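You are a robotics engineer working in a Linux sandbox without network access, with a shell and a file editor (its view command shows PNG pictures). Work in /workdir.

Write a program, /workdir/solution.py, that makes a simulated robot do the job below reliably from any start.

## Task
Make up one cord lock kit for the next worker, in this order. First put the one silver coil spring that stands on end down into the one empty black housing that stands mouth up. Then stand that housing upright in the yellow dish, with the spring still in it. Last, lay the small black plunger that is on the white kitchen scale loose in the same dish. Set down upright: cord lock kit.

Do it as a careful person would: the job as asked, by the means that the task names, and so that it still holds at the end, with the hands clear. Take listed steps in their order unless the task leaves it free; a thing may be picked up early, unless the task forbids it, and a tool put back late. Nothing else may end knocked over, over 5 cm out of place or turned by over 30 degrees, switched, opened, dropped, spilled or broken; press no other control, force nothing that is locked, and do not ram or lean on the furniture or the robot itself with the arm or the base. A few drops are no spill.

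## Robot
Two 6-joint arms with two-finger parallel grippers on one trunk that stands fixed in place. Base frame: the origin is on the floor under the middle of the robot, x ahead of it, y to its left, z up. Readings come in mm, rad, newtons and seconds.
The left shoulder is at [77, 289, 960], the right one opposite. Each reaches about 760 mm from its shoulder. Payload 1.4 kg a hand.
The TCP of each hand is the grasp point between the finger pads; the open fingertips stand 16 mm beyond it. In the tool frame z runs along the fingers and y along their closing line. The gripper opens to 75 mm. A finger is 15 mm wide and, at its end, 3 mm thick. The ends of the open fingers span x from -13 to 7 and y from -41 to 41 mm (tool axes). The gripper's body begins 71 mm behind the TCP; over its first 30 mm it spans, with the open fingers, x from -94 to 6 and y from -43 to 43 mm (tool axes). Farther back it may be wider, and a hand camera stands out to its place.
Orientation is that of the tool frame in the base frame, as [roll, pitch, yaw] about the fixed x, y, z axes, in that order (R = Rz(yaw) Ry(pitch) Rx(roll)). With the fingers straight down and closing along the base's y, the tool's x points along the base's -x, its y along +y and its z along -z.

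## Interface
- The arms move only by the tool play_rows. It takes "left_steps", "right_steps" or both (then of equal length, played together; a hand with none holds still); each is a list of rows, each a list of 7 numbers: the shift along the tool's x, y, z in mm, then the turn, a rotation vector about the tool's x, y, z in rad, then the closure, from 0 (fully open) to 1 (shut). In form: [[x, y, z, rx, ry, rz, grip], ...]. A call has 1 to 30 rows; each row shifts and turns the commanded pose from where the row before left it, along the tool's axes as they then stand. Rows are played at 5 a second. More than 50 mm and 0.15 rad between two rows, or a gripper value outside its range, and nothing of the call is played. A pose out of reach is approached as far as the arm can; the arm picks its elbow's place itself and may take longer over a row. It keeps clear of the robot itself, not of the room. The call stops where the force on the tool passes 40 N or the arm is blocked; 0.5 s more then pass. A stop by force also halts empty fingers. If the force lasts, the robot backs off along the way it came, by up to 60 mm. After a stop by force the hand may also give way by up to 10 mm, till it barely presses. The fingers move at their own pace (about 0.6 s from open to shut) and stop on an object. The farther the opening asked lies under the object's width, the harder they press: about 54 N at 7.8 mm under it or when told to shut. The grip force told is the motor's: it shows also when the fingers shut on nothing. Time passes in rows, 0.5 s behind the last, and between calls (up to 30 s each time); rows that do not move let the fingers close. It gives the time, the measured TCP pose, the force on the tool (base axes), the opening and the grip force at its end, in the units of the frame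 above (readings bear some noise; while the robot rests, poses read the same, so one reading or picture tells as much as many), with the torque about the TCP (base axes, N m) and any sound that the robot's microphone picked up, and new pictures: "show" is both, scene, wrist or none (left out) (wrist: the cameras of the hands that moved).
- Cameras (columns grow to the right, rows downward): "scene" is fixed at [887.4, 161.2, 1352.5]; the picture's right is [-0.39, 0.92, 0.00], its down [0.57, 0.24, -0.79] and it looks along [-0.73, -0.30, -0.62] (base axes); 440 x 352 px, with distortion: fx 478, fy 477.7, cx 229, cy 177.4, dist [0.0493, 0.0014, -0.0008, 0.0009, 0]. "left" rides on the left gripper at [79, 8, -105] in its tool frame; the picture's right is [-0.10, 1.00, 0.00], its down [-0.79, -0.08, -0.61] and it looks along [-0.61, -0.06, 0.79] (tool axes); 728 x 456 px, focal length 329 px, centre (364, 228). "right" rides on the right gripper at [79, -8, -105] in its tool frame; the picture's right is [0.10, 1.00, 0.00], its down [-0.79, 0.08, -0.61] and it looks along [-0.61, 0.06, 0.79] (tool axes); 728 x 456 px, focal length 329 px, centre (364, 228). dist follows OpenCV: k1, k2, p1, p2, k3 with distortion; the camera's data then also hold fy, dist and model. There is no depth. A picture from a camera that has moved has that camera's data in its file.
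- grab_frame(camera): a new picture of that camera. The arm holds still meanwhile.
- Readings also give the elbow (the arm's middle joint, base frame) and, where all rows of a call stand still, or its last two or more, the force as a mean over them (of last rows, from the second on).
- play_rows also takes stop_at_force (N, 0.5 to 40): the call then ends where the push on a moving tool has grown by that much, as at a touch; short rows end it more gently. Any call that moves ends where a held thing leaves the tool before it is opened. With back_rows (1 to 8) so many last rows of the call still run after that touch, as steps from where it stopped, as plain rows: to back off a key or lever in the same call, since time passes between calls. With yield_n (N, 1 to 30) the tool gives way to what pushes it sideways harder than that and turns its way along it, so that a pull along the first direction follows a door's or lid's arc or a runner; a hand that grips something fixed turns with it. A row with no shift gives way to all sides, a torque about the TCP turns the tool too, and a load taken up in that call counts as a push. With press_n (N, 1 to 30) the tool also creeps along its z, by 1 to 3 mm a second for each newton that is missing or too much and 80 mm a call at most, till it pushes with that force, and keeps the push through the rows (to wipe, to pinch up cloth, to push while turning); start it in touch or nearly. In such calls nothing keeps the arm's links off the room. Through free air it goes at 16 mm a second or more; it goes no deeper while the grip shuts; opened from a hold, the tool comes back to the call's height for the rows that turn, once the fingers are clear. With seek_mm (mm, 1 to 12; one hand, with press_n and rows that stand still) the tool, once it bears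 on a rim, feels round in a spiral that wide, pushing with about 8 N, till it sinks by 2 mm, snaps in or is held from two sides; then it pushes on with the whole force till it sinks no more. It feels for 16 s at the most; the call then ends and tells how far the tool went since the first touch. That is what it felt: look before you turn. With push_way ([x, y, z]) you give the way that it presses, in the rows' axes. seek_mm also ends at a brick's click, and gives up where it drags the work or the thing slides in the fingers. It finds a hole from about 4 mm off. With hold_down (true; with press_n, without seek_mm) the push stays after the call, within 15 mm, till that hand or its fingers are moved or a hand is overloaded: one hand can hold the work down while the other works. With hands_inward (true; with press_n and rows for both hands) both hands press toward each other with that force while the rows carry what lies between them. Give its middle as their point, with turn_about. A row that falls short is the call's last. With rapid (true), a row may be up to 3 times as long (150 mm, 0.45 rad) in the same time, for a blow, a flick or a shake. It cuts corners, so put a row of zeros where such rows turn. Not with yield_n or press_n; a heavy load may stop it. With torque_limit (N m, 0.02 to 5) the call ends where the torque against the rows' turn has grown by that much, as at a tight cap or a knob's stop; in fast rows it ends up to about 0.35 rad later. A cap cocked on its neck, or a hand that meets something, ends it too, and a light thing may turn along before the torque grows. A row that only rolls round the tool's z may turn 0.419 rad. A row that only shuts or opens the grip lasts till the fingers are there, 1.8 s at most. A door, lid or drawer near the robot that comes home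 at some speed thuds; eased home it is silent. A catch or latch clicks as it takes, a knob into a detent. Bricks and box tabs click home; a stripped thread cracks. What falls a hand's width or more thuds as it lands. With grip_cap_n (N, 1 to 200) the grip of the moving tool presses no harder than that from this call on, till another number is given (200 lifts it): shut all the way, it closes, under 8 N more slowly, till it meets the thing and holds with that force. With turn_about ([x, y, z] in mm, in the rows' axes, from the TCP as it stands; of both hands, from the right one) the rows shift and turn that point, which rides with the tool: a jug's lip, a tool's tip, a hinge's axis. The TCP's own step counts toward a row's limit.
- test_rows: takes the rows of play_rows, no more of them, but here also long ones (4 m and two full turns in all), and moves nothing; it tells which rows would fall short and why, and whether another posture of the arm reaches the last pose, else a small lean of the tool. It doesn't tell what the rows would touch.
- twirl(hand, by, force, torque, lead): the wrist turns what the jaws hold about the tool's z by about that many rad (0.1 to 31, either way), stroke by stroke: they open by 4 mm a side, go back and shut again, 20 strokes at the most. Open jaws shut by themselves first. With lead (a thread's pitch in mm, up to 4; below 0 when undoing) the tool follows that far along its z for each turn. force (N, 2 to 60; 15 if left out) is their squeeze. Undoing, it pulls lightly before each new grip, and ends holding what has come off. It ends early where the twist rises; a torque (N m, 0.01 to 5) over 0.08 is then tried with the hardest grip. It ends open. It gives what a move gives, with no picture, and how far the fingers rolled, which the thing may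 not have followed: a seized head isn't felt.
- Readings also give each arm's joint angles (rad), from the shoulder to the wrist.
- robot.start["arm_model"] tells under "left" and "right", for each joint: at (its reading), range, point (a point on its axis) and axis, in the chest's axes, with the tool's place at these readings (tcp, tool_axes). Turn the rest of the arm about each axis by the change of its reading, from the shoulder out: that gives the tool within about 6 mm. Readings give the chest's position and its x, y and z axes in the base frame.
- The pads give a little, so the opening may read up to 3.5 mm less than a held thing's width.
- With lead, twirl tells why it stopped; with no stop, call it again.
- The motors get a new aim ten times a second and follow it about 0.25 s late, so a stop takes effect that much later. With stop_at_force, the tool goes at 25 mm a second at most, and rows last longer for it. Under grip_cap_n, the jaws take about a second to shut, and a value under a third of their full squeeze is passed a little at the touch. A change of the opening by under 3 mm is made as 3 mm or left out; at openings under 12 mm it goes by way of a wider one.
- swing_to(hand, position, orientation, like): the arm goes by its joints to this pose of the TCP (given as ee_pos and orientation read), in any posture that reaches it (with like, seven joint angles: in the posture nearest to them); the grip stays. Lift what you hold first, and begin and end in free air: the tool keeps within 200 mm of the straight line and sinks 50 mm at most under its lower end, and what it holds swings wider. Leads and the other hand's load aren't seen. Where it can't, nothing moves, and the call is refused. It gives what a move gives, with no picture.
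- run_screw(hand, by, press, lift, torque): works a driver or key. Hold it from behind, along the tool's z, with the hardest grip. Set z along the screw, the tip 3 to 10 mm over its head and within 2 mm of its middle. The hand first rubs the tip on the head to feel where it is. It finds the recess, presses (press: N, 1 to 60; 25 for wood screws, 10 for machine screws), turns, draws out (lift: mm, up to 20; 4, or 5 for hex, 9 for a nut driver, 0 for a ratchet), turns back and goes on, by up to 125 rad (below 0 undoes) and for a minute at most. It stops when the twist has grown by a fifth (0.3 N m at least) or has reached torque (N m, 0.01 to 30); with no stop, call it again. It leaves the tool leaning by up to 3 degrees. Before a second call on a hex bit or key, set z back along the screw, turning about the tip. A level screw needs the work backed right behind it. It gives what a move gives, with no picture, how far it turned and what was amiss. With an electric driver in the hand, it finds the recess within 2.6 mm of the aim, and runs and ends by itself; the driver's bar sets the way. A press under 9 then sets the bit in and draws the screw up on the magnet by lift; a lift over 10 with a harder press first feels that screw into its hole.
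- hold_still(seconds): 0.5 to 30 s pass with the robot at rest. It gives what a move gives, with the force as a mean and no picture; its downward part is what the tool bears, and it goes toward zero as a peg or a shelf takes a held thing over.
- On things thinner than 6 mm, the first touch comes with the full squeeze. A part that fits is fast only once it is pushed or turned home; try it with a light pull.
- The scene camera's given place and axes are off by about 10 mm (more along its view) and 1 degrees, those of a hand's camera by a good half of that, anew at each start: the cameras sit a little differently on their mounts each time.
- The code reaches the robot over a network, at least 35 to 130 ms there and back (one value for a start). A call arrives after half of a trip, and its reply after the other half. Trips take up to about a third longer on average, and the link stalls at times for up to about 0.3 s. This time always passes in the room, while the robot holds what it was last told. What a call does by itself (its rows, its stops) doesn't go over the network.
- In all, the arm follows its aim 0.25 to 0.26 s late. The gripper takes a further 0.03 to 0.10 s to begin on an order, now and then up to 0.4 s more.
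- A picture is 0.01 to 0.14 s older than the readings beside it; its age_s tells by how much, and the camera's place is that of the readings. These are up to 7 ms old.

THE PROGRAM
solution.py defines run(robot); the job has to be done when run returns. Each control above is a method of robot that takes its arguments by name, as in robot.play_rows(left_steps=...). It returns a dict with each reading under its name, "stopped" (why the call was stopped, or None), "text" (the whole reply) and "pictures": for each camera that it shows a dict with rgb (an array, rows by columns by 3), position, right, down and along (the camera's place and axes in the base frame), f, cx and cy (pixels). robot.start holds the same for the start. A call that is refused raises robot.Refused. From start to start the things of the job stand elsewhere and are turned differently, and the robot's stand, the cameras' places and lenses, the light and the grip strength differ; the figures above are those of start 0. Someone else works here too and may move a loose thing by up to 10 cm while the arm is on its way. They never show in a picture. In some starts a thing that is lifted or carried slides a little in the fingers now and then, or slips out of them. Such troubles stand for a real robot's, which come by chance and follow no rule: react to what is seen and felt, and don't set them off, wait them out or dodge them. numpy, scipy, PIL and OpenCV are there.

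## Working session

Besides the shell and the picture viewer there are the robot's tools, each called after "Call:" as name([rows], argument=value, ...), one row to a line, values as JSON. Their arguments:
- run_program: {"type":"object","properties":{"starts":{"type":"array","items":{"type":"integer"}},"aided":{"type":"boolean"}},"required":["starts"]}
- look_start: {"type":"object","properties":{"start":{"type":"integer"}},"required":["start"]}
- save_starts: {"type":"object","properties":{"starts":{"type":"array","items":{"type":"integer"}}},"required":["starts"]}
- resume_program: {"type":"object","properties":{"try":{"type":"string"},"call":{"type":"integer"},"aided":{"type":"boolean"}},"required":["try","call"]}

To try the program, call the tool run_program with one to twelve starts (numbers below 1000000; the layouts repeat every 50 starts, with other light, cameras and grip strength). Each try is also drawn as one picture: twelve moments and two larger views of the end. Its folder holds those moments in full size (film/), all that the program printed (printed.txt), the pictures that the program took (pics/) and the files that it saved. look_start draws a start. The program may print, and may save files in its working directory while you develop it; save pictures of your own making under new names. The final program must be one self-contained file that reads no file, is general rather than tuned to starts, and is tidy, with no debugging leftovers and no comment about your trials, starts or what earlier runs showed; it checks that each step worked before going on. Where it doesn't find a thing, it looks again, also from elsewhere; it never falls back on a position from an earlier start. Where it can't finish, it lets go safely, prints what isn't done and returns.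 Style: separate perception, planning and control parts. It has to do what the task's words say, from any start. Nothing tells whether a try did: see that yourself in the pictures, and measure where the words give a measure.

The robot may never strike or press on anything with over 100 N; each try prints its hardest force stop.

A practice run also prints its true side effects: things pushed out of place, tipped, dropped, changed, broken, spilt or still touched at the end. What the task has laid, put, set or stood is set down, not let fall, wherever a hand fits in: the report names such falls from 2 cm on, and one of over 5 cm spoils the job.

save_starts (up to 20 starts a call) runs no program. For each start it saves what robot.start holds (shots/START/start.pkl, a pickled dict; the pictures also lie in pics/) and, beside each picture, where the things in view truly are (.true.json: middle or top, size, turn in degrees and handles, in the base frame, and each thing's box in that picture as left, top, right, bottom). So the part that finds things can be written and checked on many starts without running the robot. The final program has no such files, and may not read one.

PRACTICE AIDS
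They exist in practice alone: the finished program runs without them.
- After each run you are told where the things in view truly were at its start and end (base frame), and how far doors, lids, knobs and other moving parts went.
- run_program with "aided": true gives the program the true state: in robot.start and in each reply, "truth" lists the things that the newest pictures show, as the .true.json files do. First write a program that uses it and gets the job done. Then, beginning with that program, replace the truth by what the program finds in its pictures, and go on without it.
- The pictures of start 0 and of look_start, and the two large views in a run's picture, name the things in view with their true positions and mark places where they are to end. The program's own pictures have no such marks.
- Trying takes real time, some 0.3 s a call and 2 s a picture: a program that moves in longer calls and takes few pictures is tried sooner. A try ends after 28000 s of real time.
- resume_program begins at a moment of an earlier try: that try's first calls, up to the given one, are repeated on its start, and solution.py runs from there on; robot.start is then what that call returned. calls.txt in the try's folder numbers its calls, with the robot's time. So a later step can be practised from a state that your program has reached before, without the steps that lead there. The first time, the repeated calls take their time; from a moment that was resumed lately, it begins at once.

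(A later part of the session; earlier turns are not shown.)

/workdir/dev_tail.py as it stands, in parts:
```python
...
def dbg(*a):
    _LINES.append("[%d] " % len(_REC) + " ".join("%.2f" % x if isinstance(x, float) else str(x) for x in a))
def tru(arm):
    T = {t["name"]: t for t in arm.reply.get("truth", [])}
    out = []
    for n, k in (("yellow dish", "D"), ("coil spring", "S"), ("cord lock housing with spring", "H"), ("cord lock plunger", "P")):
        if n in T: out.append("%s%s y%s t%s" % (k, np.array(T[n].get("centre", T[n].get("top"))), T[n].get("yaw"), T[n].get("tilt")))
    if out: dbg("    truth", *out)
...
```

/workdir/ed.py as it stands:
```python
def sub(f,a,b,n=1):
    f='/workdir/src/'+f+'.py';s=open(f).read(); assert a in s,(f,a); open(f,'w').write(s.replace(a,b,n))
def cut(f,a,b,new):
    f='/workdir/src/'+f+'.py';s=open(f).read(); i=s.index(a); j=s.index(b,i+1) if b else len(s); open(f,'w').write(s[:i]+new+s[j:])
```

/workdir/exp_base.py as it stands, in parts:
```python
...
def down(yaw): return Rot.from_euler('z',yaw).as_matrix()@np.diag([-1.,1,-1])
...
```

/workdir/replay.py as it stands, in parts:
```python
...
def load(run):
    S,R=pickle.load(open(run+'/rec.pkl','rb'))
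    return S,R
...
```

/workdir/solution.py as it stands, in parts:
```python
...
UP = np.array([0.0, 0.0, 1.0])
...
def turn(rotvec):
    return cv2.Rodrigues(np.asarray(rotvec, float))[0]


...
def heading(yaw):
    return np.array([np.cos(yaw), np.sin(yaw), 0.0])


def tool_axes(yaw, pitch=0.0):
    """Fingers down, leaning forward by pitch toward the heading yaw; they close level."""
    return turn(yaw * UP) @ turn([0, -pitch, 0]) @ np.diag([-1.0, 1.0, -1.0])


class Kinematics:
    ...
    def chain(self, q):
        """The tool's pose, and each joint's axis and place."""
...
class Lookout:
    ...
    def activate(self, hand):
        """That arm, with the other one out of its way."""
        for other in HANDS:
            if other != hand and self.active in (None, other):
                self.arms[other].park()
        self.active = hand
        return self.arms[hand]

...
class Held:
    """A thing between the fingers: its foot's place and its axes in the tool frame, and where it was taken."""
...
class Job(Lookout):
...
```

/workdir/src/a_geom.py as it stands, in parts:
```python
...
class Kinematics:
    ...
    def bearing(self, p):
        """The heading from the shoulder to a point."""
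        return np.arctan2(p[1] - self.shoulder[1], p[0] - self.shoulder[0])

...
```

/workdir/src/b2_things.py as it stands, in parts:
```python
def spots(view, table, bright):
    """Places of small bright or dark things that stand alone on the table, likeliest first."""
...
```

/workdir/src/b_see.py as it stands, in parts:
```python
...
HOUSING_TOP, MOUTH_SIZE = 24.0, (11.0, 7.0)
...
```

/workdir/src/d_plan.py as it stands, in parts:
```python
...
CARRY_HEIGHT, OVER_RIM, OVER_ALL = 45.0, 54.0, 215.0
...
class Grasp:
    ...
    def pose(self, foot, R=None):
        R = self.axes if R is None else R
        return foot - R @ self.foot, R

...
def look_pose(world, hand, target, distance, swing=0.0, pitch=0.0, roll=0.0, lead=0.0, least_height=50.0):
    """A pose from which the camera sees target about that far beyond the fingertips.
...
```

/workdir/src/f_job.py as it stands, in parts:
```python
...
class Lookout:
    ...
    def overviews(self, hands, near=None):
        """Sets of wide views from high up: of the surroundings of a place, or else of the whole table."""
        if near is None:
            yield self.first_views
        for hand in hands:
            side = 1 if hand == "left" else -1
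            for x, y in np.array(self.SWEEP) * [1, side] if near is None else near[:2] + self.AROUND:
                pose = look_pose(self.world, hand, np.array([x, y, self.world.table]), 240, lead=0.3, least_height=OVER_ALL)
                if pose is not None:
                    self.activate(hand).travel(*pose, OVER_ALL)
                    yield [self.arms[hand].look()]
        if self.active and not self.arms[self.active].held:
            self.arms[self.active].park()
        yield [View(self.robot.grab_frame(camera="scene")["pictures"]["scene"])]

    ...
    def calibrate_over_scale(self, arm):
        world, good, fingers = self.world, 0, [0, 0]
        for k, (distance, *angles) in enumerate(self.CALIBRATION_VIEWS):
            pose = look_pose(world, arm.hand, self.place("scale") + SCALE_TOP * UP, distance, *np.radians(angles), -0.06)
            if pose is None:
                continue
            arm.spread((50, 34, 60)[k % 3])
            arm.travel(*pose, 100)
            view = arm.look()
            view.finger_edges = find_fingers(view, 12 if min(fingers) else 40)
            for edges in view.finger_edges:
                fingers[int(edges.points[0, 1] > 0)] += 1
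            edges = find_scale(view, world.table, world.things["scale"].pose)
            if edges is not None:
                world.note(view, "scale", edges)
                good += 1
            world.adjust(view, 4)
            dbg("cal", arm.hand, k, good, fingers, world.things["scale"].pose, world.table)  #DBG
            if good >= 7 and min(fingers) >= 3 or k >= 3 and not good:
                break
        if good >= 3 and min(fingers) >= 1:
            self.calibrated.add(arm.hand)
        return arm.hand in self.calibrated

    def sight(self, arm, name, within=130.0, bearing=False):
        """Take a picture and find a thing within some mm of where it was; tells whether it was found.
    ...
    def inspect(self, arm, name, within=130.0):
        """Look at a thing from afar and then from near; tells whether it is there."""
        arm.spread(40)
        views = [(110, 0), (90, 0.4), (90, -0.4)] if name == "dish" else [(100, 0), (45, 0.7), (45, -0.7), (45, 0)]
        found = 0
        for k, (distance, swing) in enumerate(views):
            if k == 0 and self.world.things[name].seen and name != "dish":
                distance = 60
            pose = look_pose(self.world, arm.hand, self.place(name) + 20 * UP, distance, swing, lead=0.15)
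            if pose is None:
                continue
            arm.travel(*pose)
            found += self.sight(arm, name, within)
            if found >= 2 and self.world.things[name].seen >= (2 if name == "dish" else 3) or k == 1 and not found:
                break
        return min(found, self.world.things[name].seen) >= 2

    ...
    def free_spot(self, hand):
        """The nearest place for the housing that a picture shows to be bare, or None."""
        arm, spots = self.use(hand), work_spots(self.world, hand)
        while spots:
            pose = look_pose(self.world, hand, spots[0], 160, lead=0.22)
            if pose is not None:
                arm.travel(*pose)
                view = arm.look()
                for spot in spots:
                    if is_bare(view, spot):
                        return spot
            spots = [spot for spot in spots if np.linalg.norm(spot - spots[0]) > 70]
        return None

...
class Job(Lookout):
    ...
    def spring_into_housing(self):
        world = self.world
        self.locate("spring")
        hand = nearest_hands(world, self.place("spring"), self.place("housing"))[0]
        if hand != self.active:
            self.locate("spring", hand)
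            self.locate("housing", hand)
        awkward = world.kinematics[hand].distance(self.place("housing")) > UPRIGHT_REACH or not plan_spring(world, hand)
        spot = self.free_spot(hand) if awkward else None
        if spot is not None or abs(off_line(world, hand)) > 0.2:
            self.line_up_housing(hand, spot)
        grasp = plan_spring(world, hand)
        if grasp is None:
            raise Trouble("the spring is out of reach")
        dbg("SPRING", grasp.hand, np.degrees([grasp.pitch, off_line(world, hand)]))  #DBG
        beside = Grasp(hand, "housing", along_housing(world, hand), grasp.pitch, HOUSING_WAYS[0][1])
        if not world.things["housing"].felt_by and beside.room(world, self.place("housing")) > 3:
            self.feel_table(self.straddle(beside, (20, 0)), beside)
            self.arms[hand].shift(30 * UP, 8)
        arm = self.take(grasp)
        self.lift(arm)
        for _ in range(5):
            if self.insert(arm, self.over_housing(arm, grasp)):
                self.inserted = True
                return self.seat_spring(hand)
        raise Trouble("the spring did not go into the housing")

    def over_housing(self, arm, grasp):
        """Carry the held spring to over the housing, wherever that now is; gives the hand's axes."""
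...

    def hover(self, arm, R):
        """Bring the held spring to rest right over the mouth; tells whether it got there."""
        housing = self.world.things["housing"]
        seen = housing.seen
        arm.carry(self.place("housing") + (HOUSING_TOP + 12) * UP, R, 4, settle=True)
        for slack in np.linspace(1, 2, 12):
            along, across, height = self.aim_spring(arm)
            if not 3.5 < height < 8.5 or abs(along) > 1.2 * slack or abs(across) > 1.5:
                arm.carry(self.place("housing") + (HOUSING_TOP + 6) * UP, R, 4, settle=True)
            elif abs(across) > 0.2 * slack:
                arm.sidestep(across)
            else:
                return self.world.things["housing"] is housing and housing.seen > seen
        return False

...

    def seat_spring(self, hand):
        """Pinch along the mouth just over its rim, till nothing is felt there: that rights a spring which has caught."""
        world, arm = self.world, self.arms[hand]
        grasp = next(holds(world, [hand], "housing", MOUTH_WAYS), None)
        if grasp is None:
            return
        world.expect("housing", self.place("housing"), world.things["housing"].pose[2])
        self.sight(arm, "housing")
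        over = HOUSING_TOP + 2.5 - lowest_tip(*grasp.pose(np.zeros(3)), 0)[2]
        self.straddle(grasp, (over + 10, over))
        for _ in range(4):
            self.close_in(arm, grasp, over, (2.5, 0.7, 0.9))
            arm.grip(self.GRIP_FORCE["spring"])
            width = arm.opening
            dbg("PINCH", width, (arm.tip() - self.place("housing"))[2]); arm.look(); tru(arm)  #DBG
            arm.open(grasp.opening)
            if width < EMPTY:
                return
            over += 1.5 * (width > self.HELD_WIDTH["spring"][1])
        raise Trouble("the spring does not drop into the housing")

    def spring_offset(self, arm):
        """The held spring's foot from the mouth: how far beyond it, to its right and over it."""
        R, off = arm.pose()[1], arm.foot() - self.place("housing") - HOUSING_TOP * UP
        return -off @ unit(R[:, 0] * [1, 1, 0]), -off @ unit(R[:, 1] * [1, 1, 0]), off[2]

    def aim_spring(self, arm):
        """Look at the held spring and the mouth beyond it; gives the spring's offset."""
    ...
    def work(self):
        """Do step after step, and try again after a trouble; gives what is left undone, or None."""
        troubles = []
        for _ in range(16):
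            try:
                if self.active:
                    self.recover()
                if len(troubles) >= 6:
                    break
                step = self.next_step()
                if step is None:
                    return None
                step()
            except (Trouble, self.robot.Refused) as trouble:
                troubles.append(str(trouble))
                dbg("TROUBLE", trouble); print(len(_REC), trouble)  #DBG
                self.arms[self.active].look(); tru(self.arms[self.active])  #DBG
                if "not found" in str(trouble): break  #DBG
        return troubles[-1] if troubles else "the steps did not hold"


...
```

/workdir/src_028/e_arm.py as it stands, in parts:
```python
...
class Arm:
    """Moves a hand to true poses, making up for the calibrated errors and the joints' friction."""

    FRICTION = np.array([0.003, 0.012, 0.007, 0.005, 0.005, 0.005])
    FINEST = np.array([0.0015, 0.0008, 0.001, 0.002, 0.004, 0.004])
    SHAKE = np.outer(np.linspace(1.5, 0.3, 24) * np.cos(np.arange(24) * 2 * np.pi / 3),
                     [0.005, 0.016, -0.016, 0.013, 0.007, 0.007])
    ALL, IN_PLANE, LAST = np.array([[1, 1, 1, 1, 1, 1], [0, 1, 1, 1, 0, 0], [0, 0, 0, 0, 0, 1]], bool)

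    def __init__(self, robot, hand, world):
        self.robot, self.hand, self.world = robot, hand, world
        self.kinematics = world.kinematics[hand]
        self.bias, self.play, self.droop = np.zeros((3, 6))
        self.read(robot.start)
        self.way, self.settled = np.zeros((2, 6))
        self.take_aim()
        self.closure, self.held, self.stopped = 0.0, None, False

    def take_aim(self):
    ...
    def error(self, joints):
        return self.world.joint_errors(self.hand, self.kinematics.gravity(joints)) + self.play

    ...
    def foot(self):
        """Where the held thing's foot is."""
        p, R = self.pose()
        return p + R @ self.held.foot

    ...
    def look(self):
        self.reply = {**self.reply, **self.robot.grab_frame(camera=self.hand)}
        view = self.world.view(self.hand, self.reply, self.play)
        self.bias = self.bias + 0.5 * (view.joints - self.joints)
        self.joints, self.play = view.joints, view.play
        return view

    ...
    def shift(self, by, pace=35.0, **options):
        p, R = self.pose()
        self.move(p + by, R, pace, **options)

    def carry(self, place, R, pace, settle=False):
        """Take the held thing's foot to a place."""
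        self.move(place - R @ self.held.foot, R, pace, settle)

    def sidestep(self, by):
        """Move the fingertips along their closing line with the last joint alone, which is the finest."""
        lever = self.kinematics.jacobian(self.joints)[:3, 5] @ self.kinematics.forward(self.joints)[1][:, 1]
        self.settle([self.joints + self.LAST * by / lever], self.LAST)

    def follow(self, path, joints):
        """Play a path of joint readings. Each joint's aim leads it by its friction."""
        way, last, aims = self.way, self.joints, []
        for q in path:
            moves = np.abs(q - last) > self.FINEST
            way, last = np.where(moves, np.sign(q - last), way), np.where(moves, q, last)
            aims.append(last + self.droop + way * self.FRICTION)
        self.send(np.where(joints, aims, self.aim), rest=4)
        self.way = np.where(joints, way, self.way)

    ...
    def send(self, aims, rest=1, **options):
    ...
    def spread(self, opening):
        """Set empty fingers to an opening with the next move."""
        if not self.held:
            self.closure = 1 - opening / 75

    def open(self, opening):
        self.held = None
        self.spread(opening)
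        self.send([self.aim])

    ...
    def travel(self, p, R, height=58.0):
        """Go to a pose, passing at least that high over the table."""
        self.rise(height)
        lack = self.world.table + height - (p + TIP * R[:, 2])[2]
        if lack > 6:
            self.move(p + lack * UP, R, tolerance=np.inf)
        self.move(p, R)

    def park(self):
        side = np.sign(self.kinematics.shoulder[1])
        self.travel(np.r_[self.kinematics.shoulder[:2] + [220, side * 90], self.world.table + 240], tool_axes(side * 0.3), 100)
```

```bash
cd /workdir && for d in runs/028_* runs/029_* runs/030_*; do echo "== $d $(grep -E 'SPRING' $d/dbg.txt | head -1)"; grep -E "\] (sink|aim)" $d/dbg.txt | sed -E 's/ +/ /g' | awk '/aim/{last=$0} /sink/{ if(last!="")printf("\n%s ::",last); last=""; printf(" %s/%s/%s",$3,$5,$6)} END{print ""}' | grep -v '^$'; done 2>/dev/null | cut -c1-200
```

```text
== runs/028_start101 
== runs/028_start108 
== runs/028_start114 
== runs/028_start116 
== runs/028_start119 
== runs/028_start122 
== runs/029_start116 [75] SPRING right [ 0.0 -0.1]
[117] aim [-0.5 0.0 7.1] :: 4.50/-1.59/4.61 5.80/-1.07/7.36 5.80/0.54/5.93
== runs/029_start120 [60] SPRING right [0.0 0.1]
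[98] aim [ 0.6 -0.1 7.1] :: 4.50/0.62/4.19 5.80/-1.10/5.80 5.80/0.37/5.77
== runs/029_start121 [62] SPRING right [0.0 0.2]
[98] aim [ 0.5 -0.0 5.5] :: 4.50/-0.28/5.06
== runs/029_start124 [60] SPRING right [0.0 0.4]
[99] aim [-1.0 -0.1 5.3] :: 4.50/-1.32/2.71 5.50/1.58/2.43
[110] aim [ 0.4 -0.1 6.0] :: 4.50/1.23/3.05 5.80/1.10/5.82 5.80/-0.30/6.53
== runs/029_start126 [96] SPRING right [0.0 0.1]
[132] aim [-0.8 -0.1 5.4] :: 4.50/-1.42/4.57 5.80/1.14/5.38 5.80/0.24/6.50
== runs/029_start128 [81] SPRING left [0.0 0.0]
[115] aim [-0.5 -0.2 6.5] :: 4.50/-0.69/4.17 5.80/-0.96/7.23 5.80/-1.09/6.14 5.80/-0.38/5.04
== runs/029_start129 [76] SPRING right [ 0.0 -0.2]
[114] aim [ 0.3 -0.0 6.1] :: 4.50/0.46/3.55
== runs/029_start130 [60] SPRING left [0.0 0.0]
[102] aim [ 0.4 -0.1 6.7] :: 4.50/0.15/2.52 5.50/0.02/3.86
== runs/030_start100 [60] SPRING right [ 0.0 -0.2]
[100] aim [-0.1 -0.1 6.7] :: 4.50/0.50/4.35 5.80/-0.21/5.81
== runs/030_start102 [66] SPRING left [ 0.0 -0.1]
[102] aim [ 0.6 -0.1 6.7] :: 4.50/0.18/3.86
== runs/030_start103 [61] SPRING right [ 0.0 -0.2]
[105] aim [1.2 0.3 7.6] :: 4.50/1.85/1.55
[116] aim [ 0.5 -0.1 6.9] :: 4.50/1.70/3.29 5.80/0.49/5.98
== runs/030_start104 [60] SPRING right [0.0 0.4]
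[94] aim [-0.1 -0.0 5.2] :: 4.50/-1.08/3.78 5.80/-0.05/5.98
== runs/030_start131 [69] SPRING right [ 0.0 -0.1]
[109] aim [-0.1 0.1 6.5] :: 4.50/-0.42/3.44 5.80/-0.60/5.89
== runs/030_start132 [60] SPRING right [ 0.0 -0.2]
[98] aim [-1.1 0.0 6.0] :: 4.50/-1.14/4.45 5.80/-0.91/6.36 5.80/0.41/5.05
== runs/030_start133 
== runs/030_start134 [63] SPRING right [ 0.0 -0.0]
[100] aim [-0.4 0.0 6.2] :: 4.50/-1.59/1.72 5.50/-2.17/4.81
[111] aim [0.7 0.0 5.8] :: 4.50/-0.75/4.39 5.80/0.00/4.03
```

```bash
cd /workdir && cat ed.py mkexp.py && python - <<'E'
from ed import *
sub('src/e_arm.py','''    def follow(self, path, joints):''','''    def creep(self, *places):
        """Take the held thing's foot through near places in the arm's plane with the shoulder and the wrist alone.

        While both keep their way of turning, their friction stays as it is, so they follow exactly.
        """
        _, _, axes, points = self.kinematics.chain(self.joints + self.error(self.joints))
        last, aim, aims = self.foot(), self.aim, []
        turns = np.linalg.pinv(np.cross(axes, last - points).T * self.PAIR)
        for place in places:
            change = turns @ (place - last)
            way = np.where(np.abs(change) > self.FINEST / 2, np.sign(change), self.way)
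            aim = aim + (way - self.way) * self.FRICTION
            aims += list(np.linspace(aim, aim + change, int(np.linalg.norm(place - last) / 1.5) + 2)[1:])
            last, aim, self.way = place, aim + change, way
        self.send(aims, rest=4)

    def follow(self, path, joints):''')
sub('src/e_arm.py','''    ALL, IN_PLANE, LAST = np.array([[1, 1, 1, 1, 1, 1], [0, 1, 1, 1, 0, 0], [0, 0, 0, 0, 0, 1]], bool)''',
'''    ALL, IN_PLANE, PAIR, LAST = np.array([[1] * 6, [0, 1, 1, 1, 0, 0], [0, 1, 0, 1, 0, 0], [0] * 5 + [1]], bool)''')
E
cat > e13.py <<'E'
def run(robot):
    job=Job(robot);job.activate('right');arm=job.arms['right'];K=arm.kinematics
    out=[]
    for r,b,pitch in ((300,20,0),(430,30,0),(380,10,20)):
        R=tool_axes(np.radians(b),np.radians(pitch));p=np.r_[K.shoulder[:2]+r*heading(np.radians(b))[:2],815.];F=turn(np.radians(b)*UP)
        arm.held=None;arm.spread(20);arm.travel(p+60*UP,R)
        arm.held=Held('spring',p,0.,p-25*R[:,2],R)
        for rep in range(8):
            arm.carry(p+12*UP,R,4,settle=True)
            row=[(arm.foot()-p-12*UP)@F]
            js=[np.r_[arm.joints,arm.aim]]
            for zs in ((6,),(1.5,-4.5),(-6,)):
                arm.creep(*[p+z*UP+F[:,1]*row[0][1] for z in zs])
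                row.append((arm.foot()-p-zs[-1]*UP)@F); js.append(np.r_[arm.joints,arm.aim])
            out.append((r,rep,np.array(row),np.array(js)))
            arm.carry(p+25*UP,R,8)
    pickle.dump(out,open('ex.pkl','wb'))
E
python mkexp.py e13.py; tail -50 solution.py | head -30
```

```text
def sub(f,a,b,n=1):
    f='/workdir/src/'+f+'.py';s=open(f).read(); assert a in s,(f,a); open(f,'w').write(s.replace(a,b,n))
def cut(f,a,b,new):
    f='/workdir/src/'+f+'.py';s=open(f).read(); i=s.index(a); j=s.index(b,i+1) if b else len(s); open(f,'w').write(s[:i]+new+s[j:])
import sys
src=''.join(open(f'/workdir/src/{f}.py').read() for f in ('a_geom','b_see','b2_things','c_world','d_plan','e_arm','f_job'))
open('solution.py','w').write(src+open(sys.argv[1]).read()+open('dev_tail.py').read())
        print("Not done:", trouble)
    job.arms[job.active].park()
def run(robot):
    job=Job(robot);job.activate('right');arm=job.arms['right'];K=arm.kinematics
    out=[]
    for r,b,pitch in ((300,20,0),(430,30,0),(380,10,20)):
        R=tool_axes(np.radians(b),np.radians(pitch));p=np.r_[K.shoulder[:2]+r*heading(np.radians(b))[:2],815.];F=turn(np.radians(b)*UP)
        arm.held=None;arm.spread(20);arm.travel(p+60*UP,R)
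        arm.held=Held('spring',p,0.,p-25*R[:,2],R)
        for rep in range(8):
            arm.carry(p+12*UP,R,4,settle=True)
            row=[(arm.foot()-p-12*UP)@F]
            js=[np.r_[arm.joints,arm.aim]]
            for zs in ((6,),(1.5,-4.5),(-6,)):
                arm.creep(*[p+z*UP+F[:,1]*row[0][1] for z in zs])
                row.append((arm.foot()-p-zs[-1]*UP)@F); js.append(np.r_[arm.joints,arm.aim])
            out.append((r,rep,np.array(row),np.array(js)))
            arm.carry(p+25*UP,R,8)
    pickle.dump(out,open('ex.pkl','wb'))


import pickle, traceback
np.set_printoptions(suppress=True, linewidth=250, precision=1, floatmode="fixed", legacy="1.25")
_LINES, _REC = [], []
def dbg(*a):
    _LINES.append("[%d] " % len(_REC) + " ".join("%.2f" % x if isinstance(x, float) else str(x) for x in a))
def tru(arm):
    T = {t["name"]: t for t in arm.reply.get("truth", [])}
    out = []
    for n, k in (("yellow dish", "D"), ("coil spring", "S"), ("cord lock housing with spring", "H"), ("cord lock plunger", "P")):Traceback (most recent call last):
  File "<stdin>", line 2, in <module>
  File "/workdir/ed.py", line 2, in sub
    f='/workdir/src/'+f+'.py';s=open(f).read(); assert a in s,(f,a); open(f,'w').write(s.replace(a,b,n))
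                                ~~~~^^^
FileNotFoundError: [Errno 2] No such file or directory: '/workdir/src/src/e_arm.py.py'
```

```bash
cd /workdir && python - <<'E'
from ed import *
sub('e_arm','''    def follow(self, path, joints):''','''    def creep(self, *places):
        """Take the held thing's foot through near places in the arm's plane with the shoulder and the wrist alone.

        While both keep their way of turning, their friction stays as it is, so they follow exactly.
        """
        _, _, axes, points = self.kinematics.chain(self.joints + self.error(self.joints))
        last, aim, aims = self.foot(), self.aim, []
        turns = np.linalg.pinv(np.cross(axes, last - points).T * self.PAIR)
        for place in places:
            change = turns @ (place - last)
            way = np.where(np.abs(change) > self.FINEST / 2, np.sign(change), self.way)
            aim = aim + (way - self.way) * self.FRICTION
            aims += list(np.linspace(aim, aim + change, int(np.linalg.norm(place - last) / 1.5) + 2)[1:])
            last, aim, self.way = place, aim + change, way
        self.send(aims, rest=4)

    def follow(self, path, joints):''')
sub('e_arm','''    ALL, IN_PLANE, LAST = np.array([[1, 1, 1, 1, 1, 1], [0, 1, 1, 1, 0, 0], [0, 0, 0, 0, 0, 1]], bool)''',
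'''    ALL, IN_PLANE, PAIR, LAST = np.array([[1] * 6, [0, 1, 1, 1, 0, 0], [0, 1, 0, 1, 0, 0], [0] * 5 + [1]], bool)''')
E
python mkexp.py e13.py; python -c "import solution"
```

```text
(no output)
```

Call:
run_program(starts=[103,120,126,134])

```text
start 103: the program ran to its end; ended at 402 s after 127 calls; force stops 0; side effects: none; picture: runs/033_start103/film.png
truly, at the start (base frame, mm): coil spring middle [475.0, -201.0, 758.0], turned 179.0 degrees; housing pocket top [447.0, -139.0, 752.0], turned -134.0 degrees; cord lock housing with spring middle [447.0, -139.0, 762.0], turned -134.0 degrees; yellow dish top [672.0, -126.0, 757.0], turned 67.0 degrees; cord lock plunger middle [416.0, -1.0, 771.0], turned 90.0 degrees; kitchen scale middle [450.0, 29.0, 759.0], turned 90.0 degrees; kitchen scale tare button middle [536.0, 84.0, 769.0], slid to -0.0 (shut 0.0, open 2.0); bottle cap middle [650.0, 179.0, 940.0], turned 90.0 degrees; yellow parts dish middle [672.0, -126.0, 769.0], turned 67.0 degrees; hand brush middle [750.0, -261.0, 789.0], turned 180.0 degrees; green drinking bottle middle [650.0, 179.0, 849.0], turned 90.0 degrees
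truly, at the end (base frame, mm): coil spring middle [475.0, -201.0, 758.0], turned 179.0 degrees; housing pocket top [447.0, -139.0, 752.0], turned -134.0 degrees; cord lock housing with spring middle [447.0, -139.0, 762.0], turned -134.0 degrees; yellow dish top [672.0, -126.0, 757.0], turned 67.0 degrees; cord lock plunger middle [416.0, -1.0, 771.0], turned 90.0 degrees; kitchen scale middle [450.0, 29.0, 759.0], turned 90.0 degrees; yellow parts dish middle [672.0, -126.0, 769.0], turned 67.0 degrees; hand brush middle [750.0, -261.0, 789.0], turned 180.0 degrees; kitchen scale tare button middle [536.0, 84.0, 769.0], slid to -0.0 (shut 0.0, open 2.0); bottle cap middle [650.0, 179.0, 940.0], turned 90.0 degrees
truly, parts that move: kitchen scale tare button slides from 0 (shut) to 2 (open) mm: -0 at the start, -0 to -0 on the way, -0 at the end

start 120: the program ran to its end; ended at 405 s after 127 calls; force stops 0; side effects: none; picture: runs/033_start120/film.png
truly, at the start (base frame, mm): coil spring middle [365.0, -75.0, 758.0], turned -72.0 degrees; housing pocket top [328.0, -21.0, 752.0], turned -9.0 degrees; cord lock housing with spring middle [328.0, -21.0, 762.0], turned -9.0 degrees; yellow dish top [594.0, -24.0, 757.0], turned 171.0 degrees; cord lock plunger middle [419.0, 120.0, 771.0], turned 90.0 degrees; kitchen scale middle [453.0, 150.0, 759.0], turned 90.0 degrees; kitchen scale tare button middle [539.0, 205.0, 769.0], slid to -0.0 (shut 0.0, open 2.0); bottle cap middle [653.0, 300.0, 940.0], turned 90.0 degrees; yellow parts dish middle [594.0, -24.0, 769.0], turned 171.0 degrees; green drinking bottle middle [653.0, 300.0, 849.0], turned 90.0 degrees; hand brush middle [753.0, -140.0, 789.0], turned 180.0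 degrees
truly, at the end (base frame, mm): coil spring middle [365.0, -75.0, 758.0], turned -72.0 degrees; housing pocket top [328.0, -21.0, 752.0], turned -9.0 degrees; cord lock housing with spring middle [328.0, -21.0, 762.0], turned -9.0 degrees; yellow dish top [594.0, -24.0, 757.0], turned 171.0 degrees; cord lock plunger middle [419.0, 120.0, 771.0], turned 90.0 degrees; yellow parts dish middle [594.0, -24.0, 769.0], turned 171.0 degrees; hand brush middle [753.0, -140.0, 789.0], turned 180.0 degrees; kitchen scale middle [453.0, 150.0, 759.0], turned 90.0 degrees; bottle cap middle [653.0, 300.0, 940.0], turned 90.0 degrees; kitchen scale tare button middle [539.0, 205.0, 769.0], slid to -0.0 (shut 0.0, open 2.0); green drinking bottle middle [653.0, 300.0, 849.0], turned 90.0 degrees; cord lock housing middle [615.0, 527.0, 756.0], turned 79.0 degrees; cord lock plunger middle [606.0, 555.0, 753.0], turned 119.0 degrees; cord lock plunger middle [630.0, 509.0, 753.0], turned 169.0 degrees; cord lock housing middle [640.0, 490.0, 756.0], turned 119.0 degrees; cord lock plunger middle [624.0, 551.0, 759.0], turned -11.0 degrees
truly, parts that move: kitchen scale tare button slides from 0 (shut) to 2 (open) mm: -0 at the start, -0 to -0 on the way, -0 at the end

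start 126: the program ran to its end; ended at 401 s after 127 calls; force stops 0; side effects: none; picture: runs/033_start126/film.png
truly, at the start (base frame, mm): coil spring middle [264.0, -192.0, 758.0], turned -118.0 degrees; housing pocket top [367.0, -187.0, 752.0], turned -145.0 degrees; cord lock housing with spring middle [367.0, -187.0, 762.0], turned -145.0 degrees; yellow dish top [536.0, -70.0, 757.0], turned 78.0 degrees; cord lock plunger middle [366.0, 73.0, 771.0], turned 90.0 degrees; kitchen scale middle [400.0, 103.0, 759.0], turned 90.0 degrees; kitchen scale tare button middle [486.0, 158.0, 769.0], slid to -0.0 (shut 0.0, open 2.0); yellow parts dish middle [536.0, -70.0, 769.0], turned 78.0 degrees; bottle cap middle [600.0, 253.0, 940.0], turned 90.0 degrees; hand brush middle [700.0, -187.0, 789.0], turned 180.0 degrees; green drinking bottle middle [600.0, 253.0, 849.0], turned 90.0 degrees
truly, at the end (base frame, mm): coil spring middle [264.0, -192.0, 758.0], turned -118.0 degrees; housing pocket top [367.0, -187.0, 752.0], turned -145.0 degrees; cord lock housing with spring middle [367.0, -187.0, 762.0], turned -145.0 degrees; yellow dish top [536.0, -70.0, 757.0], turned 78.0 degrees; cord lock plunger middle [366.0, 73.0, 771.0], turned 90.0 degrees; yellow parts dish middle [536.0, -70.0, 769.0], turned 78.0 degrees; hand brush middle [700.0, -187.0, 789.0], turned 180.0 degrees; bottle cap middle [600.0, 253.0, 940.0], turned 90.0 degrees; kitchen scale middle [400.0, 103.0, 759.0], turned 90.0 degrees; green drinking bottle middle [600.0, 253.0, 849.0], turned 90.0 degrees; kitchen scale tare button middle [486.0, 158.0, 769.0], slid to -0.0 (shut 0.0, open 2.0); cord lock housing middle [615.0, 527.0, 756.0], turned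 79.0 degrees; cord lock plunger middle [630.0, 509.0, 753.0], turned 169.0 degrees; cord lock housing middle [640.0, 490.0, 756.0], turned 119.0 degrees; cord lock plunger middle [624.0, 551.0, 759.0], turned -11.0 degrees; cord lock plunger middle [624.0, 551.0, 753.0], turned -74.0 degrees
truly, parts that move: kitchen scale tare button slides from 0 (shut) to 2 (open) mm: -0 at the start, -0 to -0 on the way, -0 at the end

start 134: the program ran to its end; ended at 409 s after 127 calls; force stops 0; side effects: none; picture: runs/033_start134/film.png
truly, at the start (base frame, mm): coil spring middle [354.0, -120.0, 758.0], turned 136.0 degrees; housing pocket top [339.0, -192.0, 752.0], turned 69.0 degrees; cord lock housing with spring middle [339.0, -192.0, 762.0], turned 69.0 degrees; yellow dish top [633.0, -111.0, 757.0], turned -172.0 degrees; cord lock plunger middle [366.0, 30.0, 771.0], turned 90.0 degrees; kitchen scale middle [400.0, 60.0, 759.0], turned 90.0 degrees; kitchen scale tare button middle [486.0, 115.0, 769.0], slid to -0.0 (shut 0.0, open 2.0); bottle cap middle [600.0, 210.0, 940.0], turned 90.0 degrees; green drinking bottle middle [600.0, 210.0, 849.0], turned 90.0 degrees; yellow parts dish middle [633.0, -111.0, 769.0], turned -172.0 degrees; hand brush middle [700.0, -230.0, 789.0], turned 180.0 degrees
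truly, at the end (base frame, mm): coil spring middle [354.0, -120.0, 758.0], turned 136.0 degrees; housing pocket top [339.0, -192.0, 752.0], turned 69.0 degrees; cord lock housing with spring middle [339.0, -192.0, 762.0], turned 69.0 degrees; yellow dish top [633.0, -111.0, 757.0], turned -172.0 degrees; cord lock plunger middle [366.0, 30.0, 771.0], turned 90.0 degrees; hand brush middle [700.0, -230.0, 789.0], turned 180.0 degrees; yellow parts dish middle [633.0, -111.0, 769.0], turned -172.0 degrees; kitchen scale middle [400.0, 60.0, 759.0], turned 90.0 degrees; kitchen scale tare button middle [486.0, 115.0, 769.0], slid to -0.0 (shut 0.0, open 2.0); bottle cap middle [600.0, 210.0, 940.0], turned 90.0 degrees; green drinking bottle middle [600.0, 210.0, 849.0], turned 90.0 degrees; cord lock housing middle [615.0, 527.0, 756.0], turned 79.0 degrees; cord lock plunger middle [630.0, 509.0, 753.0], turned 169.0 degrees; cord lock housing middle [640.0, 490.0, 756.0], turned 119.0 degrees; cord lock plunger middle [624.0, 551.0, 759.0], turned -11.0 degrees; cord lock plunger middle [639.0, 539.0, 759.0], turned -151.0 degrees
truly, parts that move: kitchen scale tare button slides from 0 (shut) to 2 (open) mm: -0 at the start, -0 to -0 on the way, -0 at the end
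```

```bash
cd /workdir && cat > t69.py <<'E'
import pickle,glob,sys,numpy as np
np.set_printoptions(suppress=True,linewidth=200,precision=2)
allr=[];J=[]
for f in sorted(glob.glob('runs/%s_start*/ex.pkl'%sys.argv[1])):
    out=pickle.load(open(f,'rb'))
    print(f)
    for r in (300,430,380):
        A=np.array([o[2] for o in out if o[0]==r])
        print(r,'along mean',A[:,:,0].mean(0),'sd',A[:,:,0].std(0),'| z',A[:,:,2].mean(0),A[:,:,2].std(0))
        allr.append(A); J.append(np.array([o[3] for o in out if o[0]==r]))
A=np.concatenate(allr);J=np.concatenate(J)
print(A[:,:,0].mean(0),A[:,:,0].std(0),A[:,:,2].mean(0),A[:,:,2].std(0))
d=np.diff(J,axis=1)*1e3
print('d joints sd/mean',d[:,:,:6].mean(0),d[:,:,:6].std(0),sep='\n')
e=d[:,:,:6]-d[:,:,6:]
print('joint - aim change',e.mean(0),e.std(0),sep='\n')
E
python t69.py 033
```

```text
runs/033_start103/ex.pkl
300 along mean [-0.42  1.41 -0.31 -0.52] sd [0.56 0.74 0.97 1.61] | z [-0.14  0.55  0.02 -0.65] [0.48 0.65 1.07 1.31]
430 along mean [ 0.3   1.59 -0.22 -1.57] sd [1.   0.92 1.83 1.92] | z [ 0.5   1.38 -0.16 -1.77] [1.67 1.17 1.62 1.26]
380 along mean [ 0.05  0.16 -1.01 -0.74] sd [1.08 0.61 0.86 0.79] | z [-0.17  0.04 -0.6  -0.36] [0.64 0.68 0.86 1.04]
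runs/033_start120/ex.pkl
300 along mean [-0.07 -0.18  0.23 -0.53] sd [0.78 0.5  0.74 1.17] | z [-0.15 -0.35  0.28 -0.29] [0.6  1.   1.   0.62]
430 along mean [-0.15  0.56  0.05 -0.24] sd [0.74 1.25 0.81 1.09] | z [-0.12  0.95 -0.48 -0.24] [0.82 0.98 1.   1.01]
380 along mean [ 0.15  1.33 -1.47 -0.42] sd [0.53 0.68 0.58 1.47] | z [ 0.13  1.27 -1.11 -0.13] [0.71 1.19 0.79 0.81]
runs/033_start126/ex.pkl
300 along mean [-0.16  0.61 -0.74 -0.65] sd [0.69 0.96 1.2  0.92] | z [-0.21  0.11  0.16 -0.51] [0.75 0.78 0.71 0.59]
430 along mean [-0.06  0.96 -0.35 -0.25] sd [0.73 0.7  0.88 0.56] | z [ 0.24  0.64  0.42 -0.15] [1.35 1.7  1.1  0.77]
380 along mean [-0.06  0.76 -1.11 -0.65] sd [0.45 1.17 1.17 1.07] | z [-0.28  0.75 -0.45 -0.55] [0.65 1.53 1.49 0.71]
runs/033_start134/ex.pkl
300 along mean [-0.44  0.59  0.44 -0.96] sd [0.63 0.67 0.87 1.13] | z [-0.2   0.08  0.36 -0.73] [0.71 1.04 1.05 0.53]
430 along mean [-0.16  1.09  0.14 -0.38] sd [0.98 0.61 1.48 1.18] | z [-0.35  1.4   0.58 -0.64] [0.91 0.88 1.45 0.54]
380 along mean [ 0.21  0.54 -0.08 -0.84] sd [0.73 1.11 0.94 0.84] | z [ 0.25  0.26  0.85 -1.22] [0.32 0.82 0.97 0.87]
[-0.07  0.79 -0.37 -0.64] [0.8  0.99 1.22 1.25] [-0.04  0.59 -0.01 -0.6 ] [0.91 1.21 1.25 0.99]
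d joints sd/mean
[[  0.11  14.01   2.03 -12.98  -0.35  -0.05]
 [  0.12  31.32   0.21 -13.03  -0.15   0.07]
 [ -0.11   6.56  -0.71  -1.84   0.04  -0.13]]
[[1.23 5.61 3.6  4.74 1.03 1.37]
 [1.03 6.59 2.97 6.05 0.91 1.37]
 [1.2  5.36 2.46 5.95 0.9  0.97]]
joint - aim change
[[  0.11 -14.97   2.03   0.8   -0.35  -0.05]
 [  0.12  -0.31   0.21   0.53  -0.15   0.07]
 [ -0.11   4.24  -0.71   1.46   0.04  -0.13]]
[[1.23 3.43 3.6  3.88 1.03 1.37]
 [1.03 3.84 2.97 3.99 0.91 1.37]
 [1.2  6.61 2.46 3.57 0.9  0.97]]
```

```bash
cd /workdir && python - <<'E'
from ed import *
cut('e_arm','    def creep(self','    def follow(self','')
sub('e_arm','''    ALL, IN_PLANE, PAIR, LAST = np.array([[1] * 6, [0, 1, 1, 1, 0, 0], [0, 1, 0, 1, 0, 0], [0] * 5 + [1]], bool)''',
'''    ALL, IN_PLANE, LAST = np.array([[1, 1, 1, 1, 1, 1], [0, 1, 1, 1, 0, 0], [0, 0, 0, 0, 0, 1]], bool)''')
sub('e_arm','''        self.closure, self.held, self.stopped = 0.0, None, False
''','''        self.closure, self.held, self.stopped, self.barred = 0.0, None, False, []
''')
sub('e_arm','''    def park(self):''','''    def visit(self, pose, height=58.0):
        """Go to a pose for a picture, unless there is none or it has failed before; tells whether it went."""
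        if pose is None or any(np.linalg.norm(pose[0] - p) < 30 for p in self.barred):
            return False
        try:
            self.travel(*pose, height)
        except Trouble:
            if self.stopped or not self.held:
                self.barred.append(pose[0])
            raise
        return True

    def park(self):''')
sub('f_job','''                if pose is not None:
                    self.activate(hand).travel(*pose, OVER_ALL)
                    yield''','''                if pose is not None and self.activate(hand).visit(pose, OVER_ALL):
                    yield''')
sub('f_job','''            if pose is None:
                continue
            arm.spread((50, 34, 60)[k % 3])
            arm.travel(*pose, 100)
''','''            arm.spread((50, 34, 60)[k % 3])
            if not arm.visit(pose, 100):
                continue
''')
sub('f_job','''            pose = look_pose(self.world, arm.hand, self.place(name) + 20 * UP, distance, swing, lead=0.15)
            if pose is None:
                continue
            arm.travel(*pose)
''','''            if not arm.visit(look_pose(self.world, arm.hand, self.place(name) + 20 * UP, distance, swing, lead=0.15)):
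                continue
''')
sub('f_job','''            if pose is None:
                continue
            arm.travel(*pose)
            if self.sight(arm, "housing"):
''','''            if arm.visit(pose) and self.sight(arm, "housing"):
''')
sub('f_job','''            pose = look_pose(self.world, hand, spots[0], 160, lead=0.22)
            if pose is not None:
                arm.travel(*pose)
''','''            if arm.visit(look_pose(self.world, hand, spots[0], 160, lead=0.22)):
''')
sub('f_job','''        for _ in range(5):
            if self.insert(arm, self.over_housing(arm, grasp)):''','''        for aside in (0, 0, 0.35, -0.35, 0, 0.7, -0.7):
            if self.hover(arm, self.over_housing(arm, grasp), aside) and self.insert(arm):''')
sub('f_job','''                return self.seat_spring(hand)
''','''                return self.seat_spring(hand)
            arm.shift(max(12 - self.spring_offset(arm)[2], 2) * UP, 3, joints=arm.IN_PLANE)
''')
cut('f_job','    def hover(self','    def seat_spring(self','''    def hover(self, arm, R, aside):
        """Bring the held spring to rest over the mouth, so many mm aside of its middle; tells whether it got there."""
        housing = self.world.things["housing"]
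        seen = housing.seen
        arm.carry(self.place("housing") + (HOUSING_TOP + 12) * UP, R, 4, settle=True)
        for slack in np.linspace(1, 2, 12):
            along, across, height = self.aim_spring(arm)
            if not 4.5 < height < 8.5 or abs(along) > 1.2 * slack or abs(across - aside) > 1.5:
                arm.carry(self.place("housing") + (HOUSING_TOP + 6.5) * UP, R, 4, settle=True)
            elif abs(across - aside) > 0.2 * slack:
                arm.sidestep(across - aside)
            else:
                return self.world.things["housing"] is housing and housing.seen > seen
        return False

    def sink(self, arm, depth, drift=0.0, settle=False):
        """Take the held spring's foot to a depth in the mouth, against a drift along it; gives its offset and depth."""
        along, _, height = self.spring_offset(arm)
        arm.shift(-(along + drift) * heading(arm.kinematics.bearing(arm.foot())) - (height + depth) * UP, 2.0,
                  settle=settle, joints=arm.IN_PLANE)
        along, _, height = self.spring_offset(arm)
        dbg("sink", depth, settle, along, -height); depth > 0 and arm.look(); tru(arm)  #DBG
        return along, -height

    def insert(self, arm):
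        """Lower the held spring into the mouth and let go of it over the bore; tells whether it got there.

        The first leg stays in the air and shows how the arm drifts on its way down.
        """
        along, depth = self.sink(arm, 4.5, 0.7 * self.sink(arm, -2.5)[0])
        if abs(along) > 2.2 or depth < (3.0 if abs(along) < 1 else 3.5):
            return False
        for slack in np.linspace(0.5, 1.3, 6):
            if abs(along) < slack and 3.5 < depth < 7.7:
                arm.open(15)
                arm.look(); tru(arm)  #DBG
                arm.shift(30 * UP, 8)
                return True
            along, depth = self.sink(arm, 5.8, settle=True)
        return False

''')
sub('f_job','''        for _ in range(16):
            try:''','''        for _ in range(20):
            try:''')
sub('f_job','len(troubles) >= 6','len(troubles) >= 8')
E
cat t67.py; cat lib.py | head -40; cat t9.py
```

```text
from replay import *
import glob,json
G={};exec(open('solution.py').read(),G)
for f in sorted(glob.glob('shots/*/start.pkl'),key=lambda f:int(f.split('/')[1])):
    S=pickle.load(open(f,'rb'))
    W=G['World'](S)
    T=[t for j in glob.glob(f[:-9]+'pics/*.true.json') for t in json.load(open(j)) if t['name']=='kitchen scale'][0]
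    vs=[G['View'](S['pictures']['scene'])]+[W.view(h,S) for h in G['HANDS']]
    r=[G['locate_scale'](v,750) for v in vs]
    print(f.split('/')[1],[(round(float(s),2),None if p is None else int(np.linalg.norm(p[:2]-T['centre'][:2]))) for s,p in r])
import pickle,json,glob,sys,time
for _f in ('a_geom','b_see','b2_things','c_world','d_plan'): exec(compile(open(f'/workdir/src/{_f}.py').read(),_f,'exec'),globals())
np.set_printoptions(suppress=True,linewidth=220,precision=2)
def loadlog(p):
    L=pickle.load(open(p+'/log.pkl','rb'));return L,{t['name']:t for t in L[0][2].get('truth',[])}
def truth(s):
    T={}
    for f in sorted(glob.glob(f'shots/{s}/pics/*.true.json')):
        J=json.load(open(f)); J=J if isinstance(J,list) else J.get('things',J)
        for t in J: T.setdefault(t['name'],t)
    return T
def shot(s): return pickle.load(open(f'shots/{s}/start.pkl','rb'))
def ctr(t): return np.array(t.get('centre',t.get('top')),float)
class Plot:
    def __init__(s,xl,yl,title='',w=400,h=260,gx=None,gy=None):
        s.xl,s.yl,s.w,s.h=xl,yl,w,h;s.im=np.full((h,w,3),255,np.uint8)
        for g,l,ax in((gx,xl,0),(gy,yl,1)):
            if g:
                for t in np.arange(np.ceil(l[0]/g)*g,l[1],g):
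                    a,b=(s.px(t,yl[0]),s.px(t,yl[1])) if ax==0 else (s.px(xl[0],t),s.px(xl[1],t))
                    cv2.line(s.im,a,b,(0,0,0) if abs(t)<1e-9 else (220,220,220),1);cv2.putText(s.im,'%g'%round(t,3),(a[0]+2,a[1]-2),0,.35,(90,90,90),1)
        cv2.putText(s.im,title,(30,14),0,.5,(0,0,0),1);cv2.rectangle(s.im,(0,0),(w-1,h-1),(0,0,0))
    def px(s,x,y): return int((x-s.xl[0])/(s.xl[1]-s.xl[0])*s.w),int((s.yl[1]-y)/(s.yl[1]-s.yl[0])*s.h)
    def dots(s,x,y,c=(255,0,0)):
        for a,b in zip(x,y): cv2.circle(s.im,s.px(a,b),1,c,-1)
def sheet(ims,n,out='m.png'):
    ims=[getattr(i,'im',i) for i in ims]
    while len(ims)%n: ims.append(0*ims[0])
    cv2.imwrite(out,np.vstack([np.hstack(ims[i:i+n]) for i in range(0,len(ims),n)]))
def zoom(v,u,w=36,k=3,gam=.6,marks=(),text=''):
    x0,y0=int(u[0])-w,int(u[1])-w
    a=cv2.copyMakeBorder(v.rgb,300,300,300,300,0)[max(y0+300,0):,max(x0+300,0):][:2*w,:2*w]
    if a.shape[:2]!=(2*w,2*w): a=np.zeros((2*w,2*w,3))
    im=cv2.resize((255*(a[:,:,::-1]/255.)**gam).astype(np.uint8),None,fx=k,fy=k,interpolation=cv2.INTER_CUBIC)
    for uv,c in marks:
        for p in np.atleast_2d(uv): cv2.circle(im,tuple(np.round((p-[x0,y0])*k*8-4).astype(int)),6,c,-1,shift=3)
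    cv2.putText(im,text,(2,12),0,.45,(0,255,255),1)
    return im
from lib import *
D=lambda a:int(round(np.degrees(a)))
Y=lambda R:np.arctan2(-R[0,1],R[1,1])
for s in range(35):
    S=shot(s);T=truth(s);W=World(S);t0=time.time()
    sc=T['kitchen scale'];syaw=np.radians(sc['yaw']-90)
    W.expect('scale',ctr(sc),syaw);W.expect('dish',ctr(T['yellow dish']));W.expect('spring',ctr(T['coil spring']))
    h=T['cord lock housing with spring'];W.expect('housing',ctr(h),np.radians(h['yaw']))
    pl=T['cord lock plunger'];W.expect('plunger',ctr(pl),np.radians(pl['yaw']-90))
    P=lambda n:W.place(W.things[n])
    out='%2d'%s
    try:
        hand=nearest_hands(W,P('spring'),P('housing'))[0]
        far=W.kinematics[hand].distance(P('housing'))>UPRIGHT_REACH or not plan_spring(W,hand);spot=(work_spots(W,hand)[0] if far else P('housing'))
        if far: out+=' MOVE %s'%(spot-P('housing'))[:2].round()
        if far or abs(off_line(W,hand))>0.18:
            g,R=plan_turn(W,hand,spot);y=Y(R);W.things['housing'].pose[:2]=spot[:2];out+=' T %s p%2d by%4d'%(g.hand[0],D(g.pitch),D(y-g.yaw));W.things['housing'].pose[2]=y
        else: out+=' '*15
        g=plan_spring(W,hand);b=Grasp(hand,'housing',along_housing(W,hand),g.pitch,25)
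        out+=' S %s p%2d room %3.0f %3.0f hroom %3.0f'%(hand[0],D(g.pitch),g.room(W,P('spring')),g.room(W,P('spring')-11.5*UP),b.room(W,P('housing')-9*UP));del W.things['spring']
        if not any(serves_dish(W,h,PITCHES[-2]) for h in HANDS):
            h,p,R,by=plan_pull(W,41.);W.things['dish'].pose[:2]+=by[:2];out+=' PULL %s %d'%(h[0],D(np.arccos(-R[2,2])))
        hands=nearest_hands(W,P('dish'))
        g=plan_housing(W,hands)
        if g is None:
            g,R=plan_turn(W,hands[0],P('housing'));y=Y(R);out+=' T %s p%2d by%4d'%(g.hand[0],D(g.pitch),D(y-g.yaw));W.things['housing'].pose[2]=y
            g=plan_housing(W,hands)
        d,R=housing_spot(W,g)
        out+=' | H %s p%2d off %4d'%(g.hand[0],D(g.pitch),D(g.yaw-W.kinematics[g.hand].bearing(P('housing'))))
        W.expect('housing',d,Y(R))
        g=plan_plunger(W);sp,R=plunger_spot(W,g)
        out+=' | P %s p%2d>%2d o%d off %4d sep %.0f z%.0f'%(g.hand[0],D(g.pitch),D(np.arccos(min(1,-R[2,2]))),g.opening,D(g.yaw-W.kinematics[g.hand].bearing(P('plunger'))),np.linalg.norm(sp-d),sp[2]-757)
    except (TypeError,AttributeError) as e: out+=' FAIL'
    print(out,'%.1fs'%(time.time()-t0))
```

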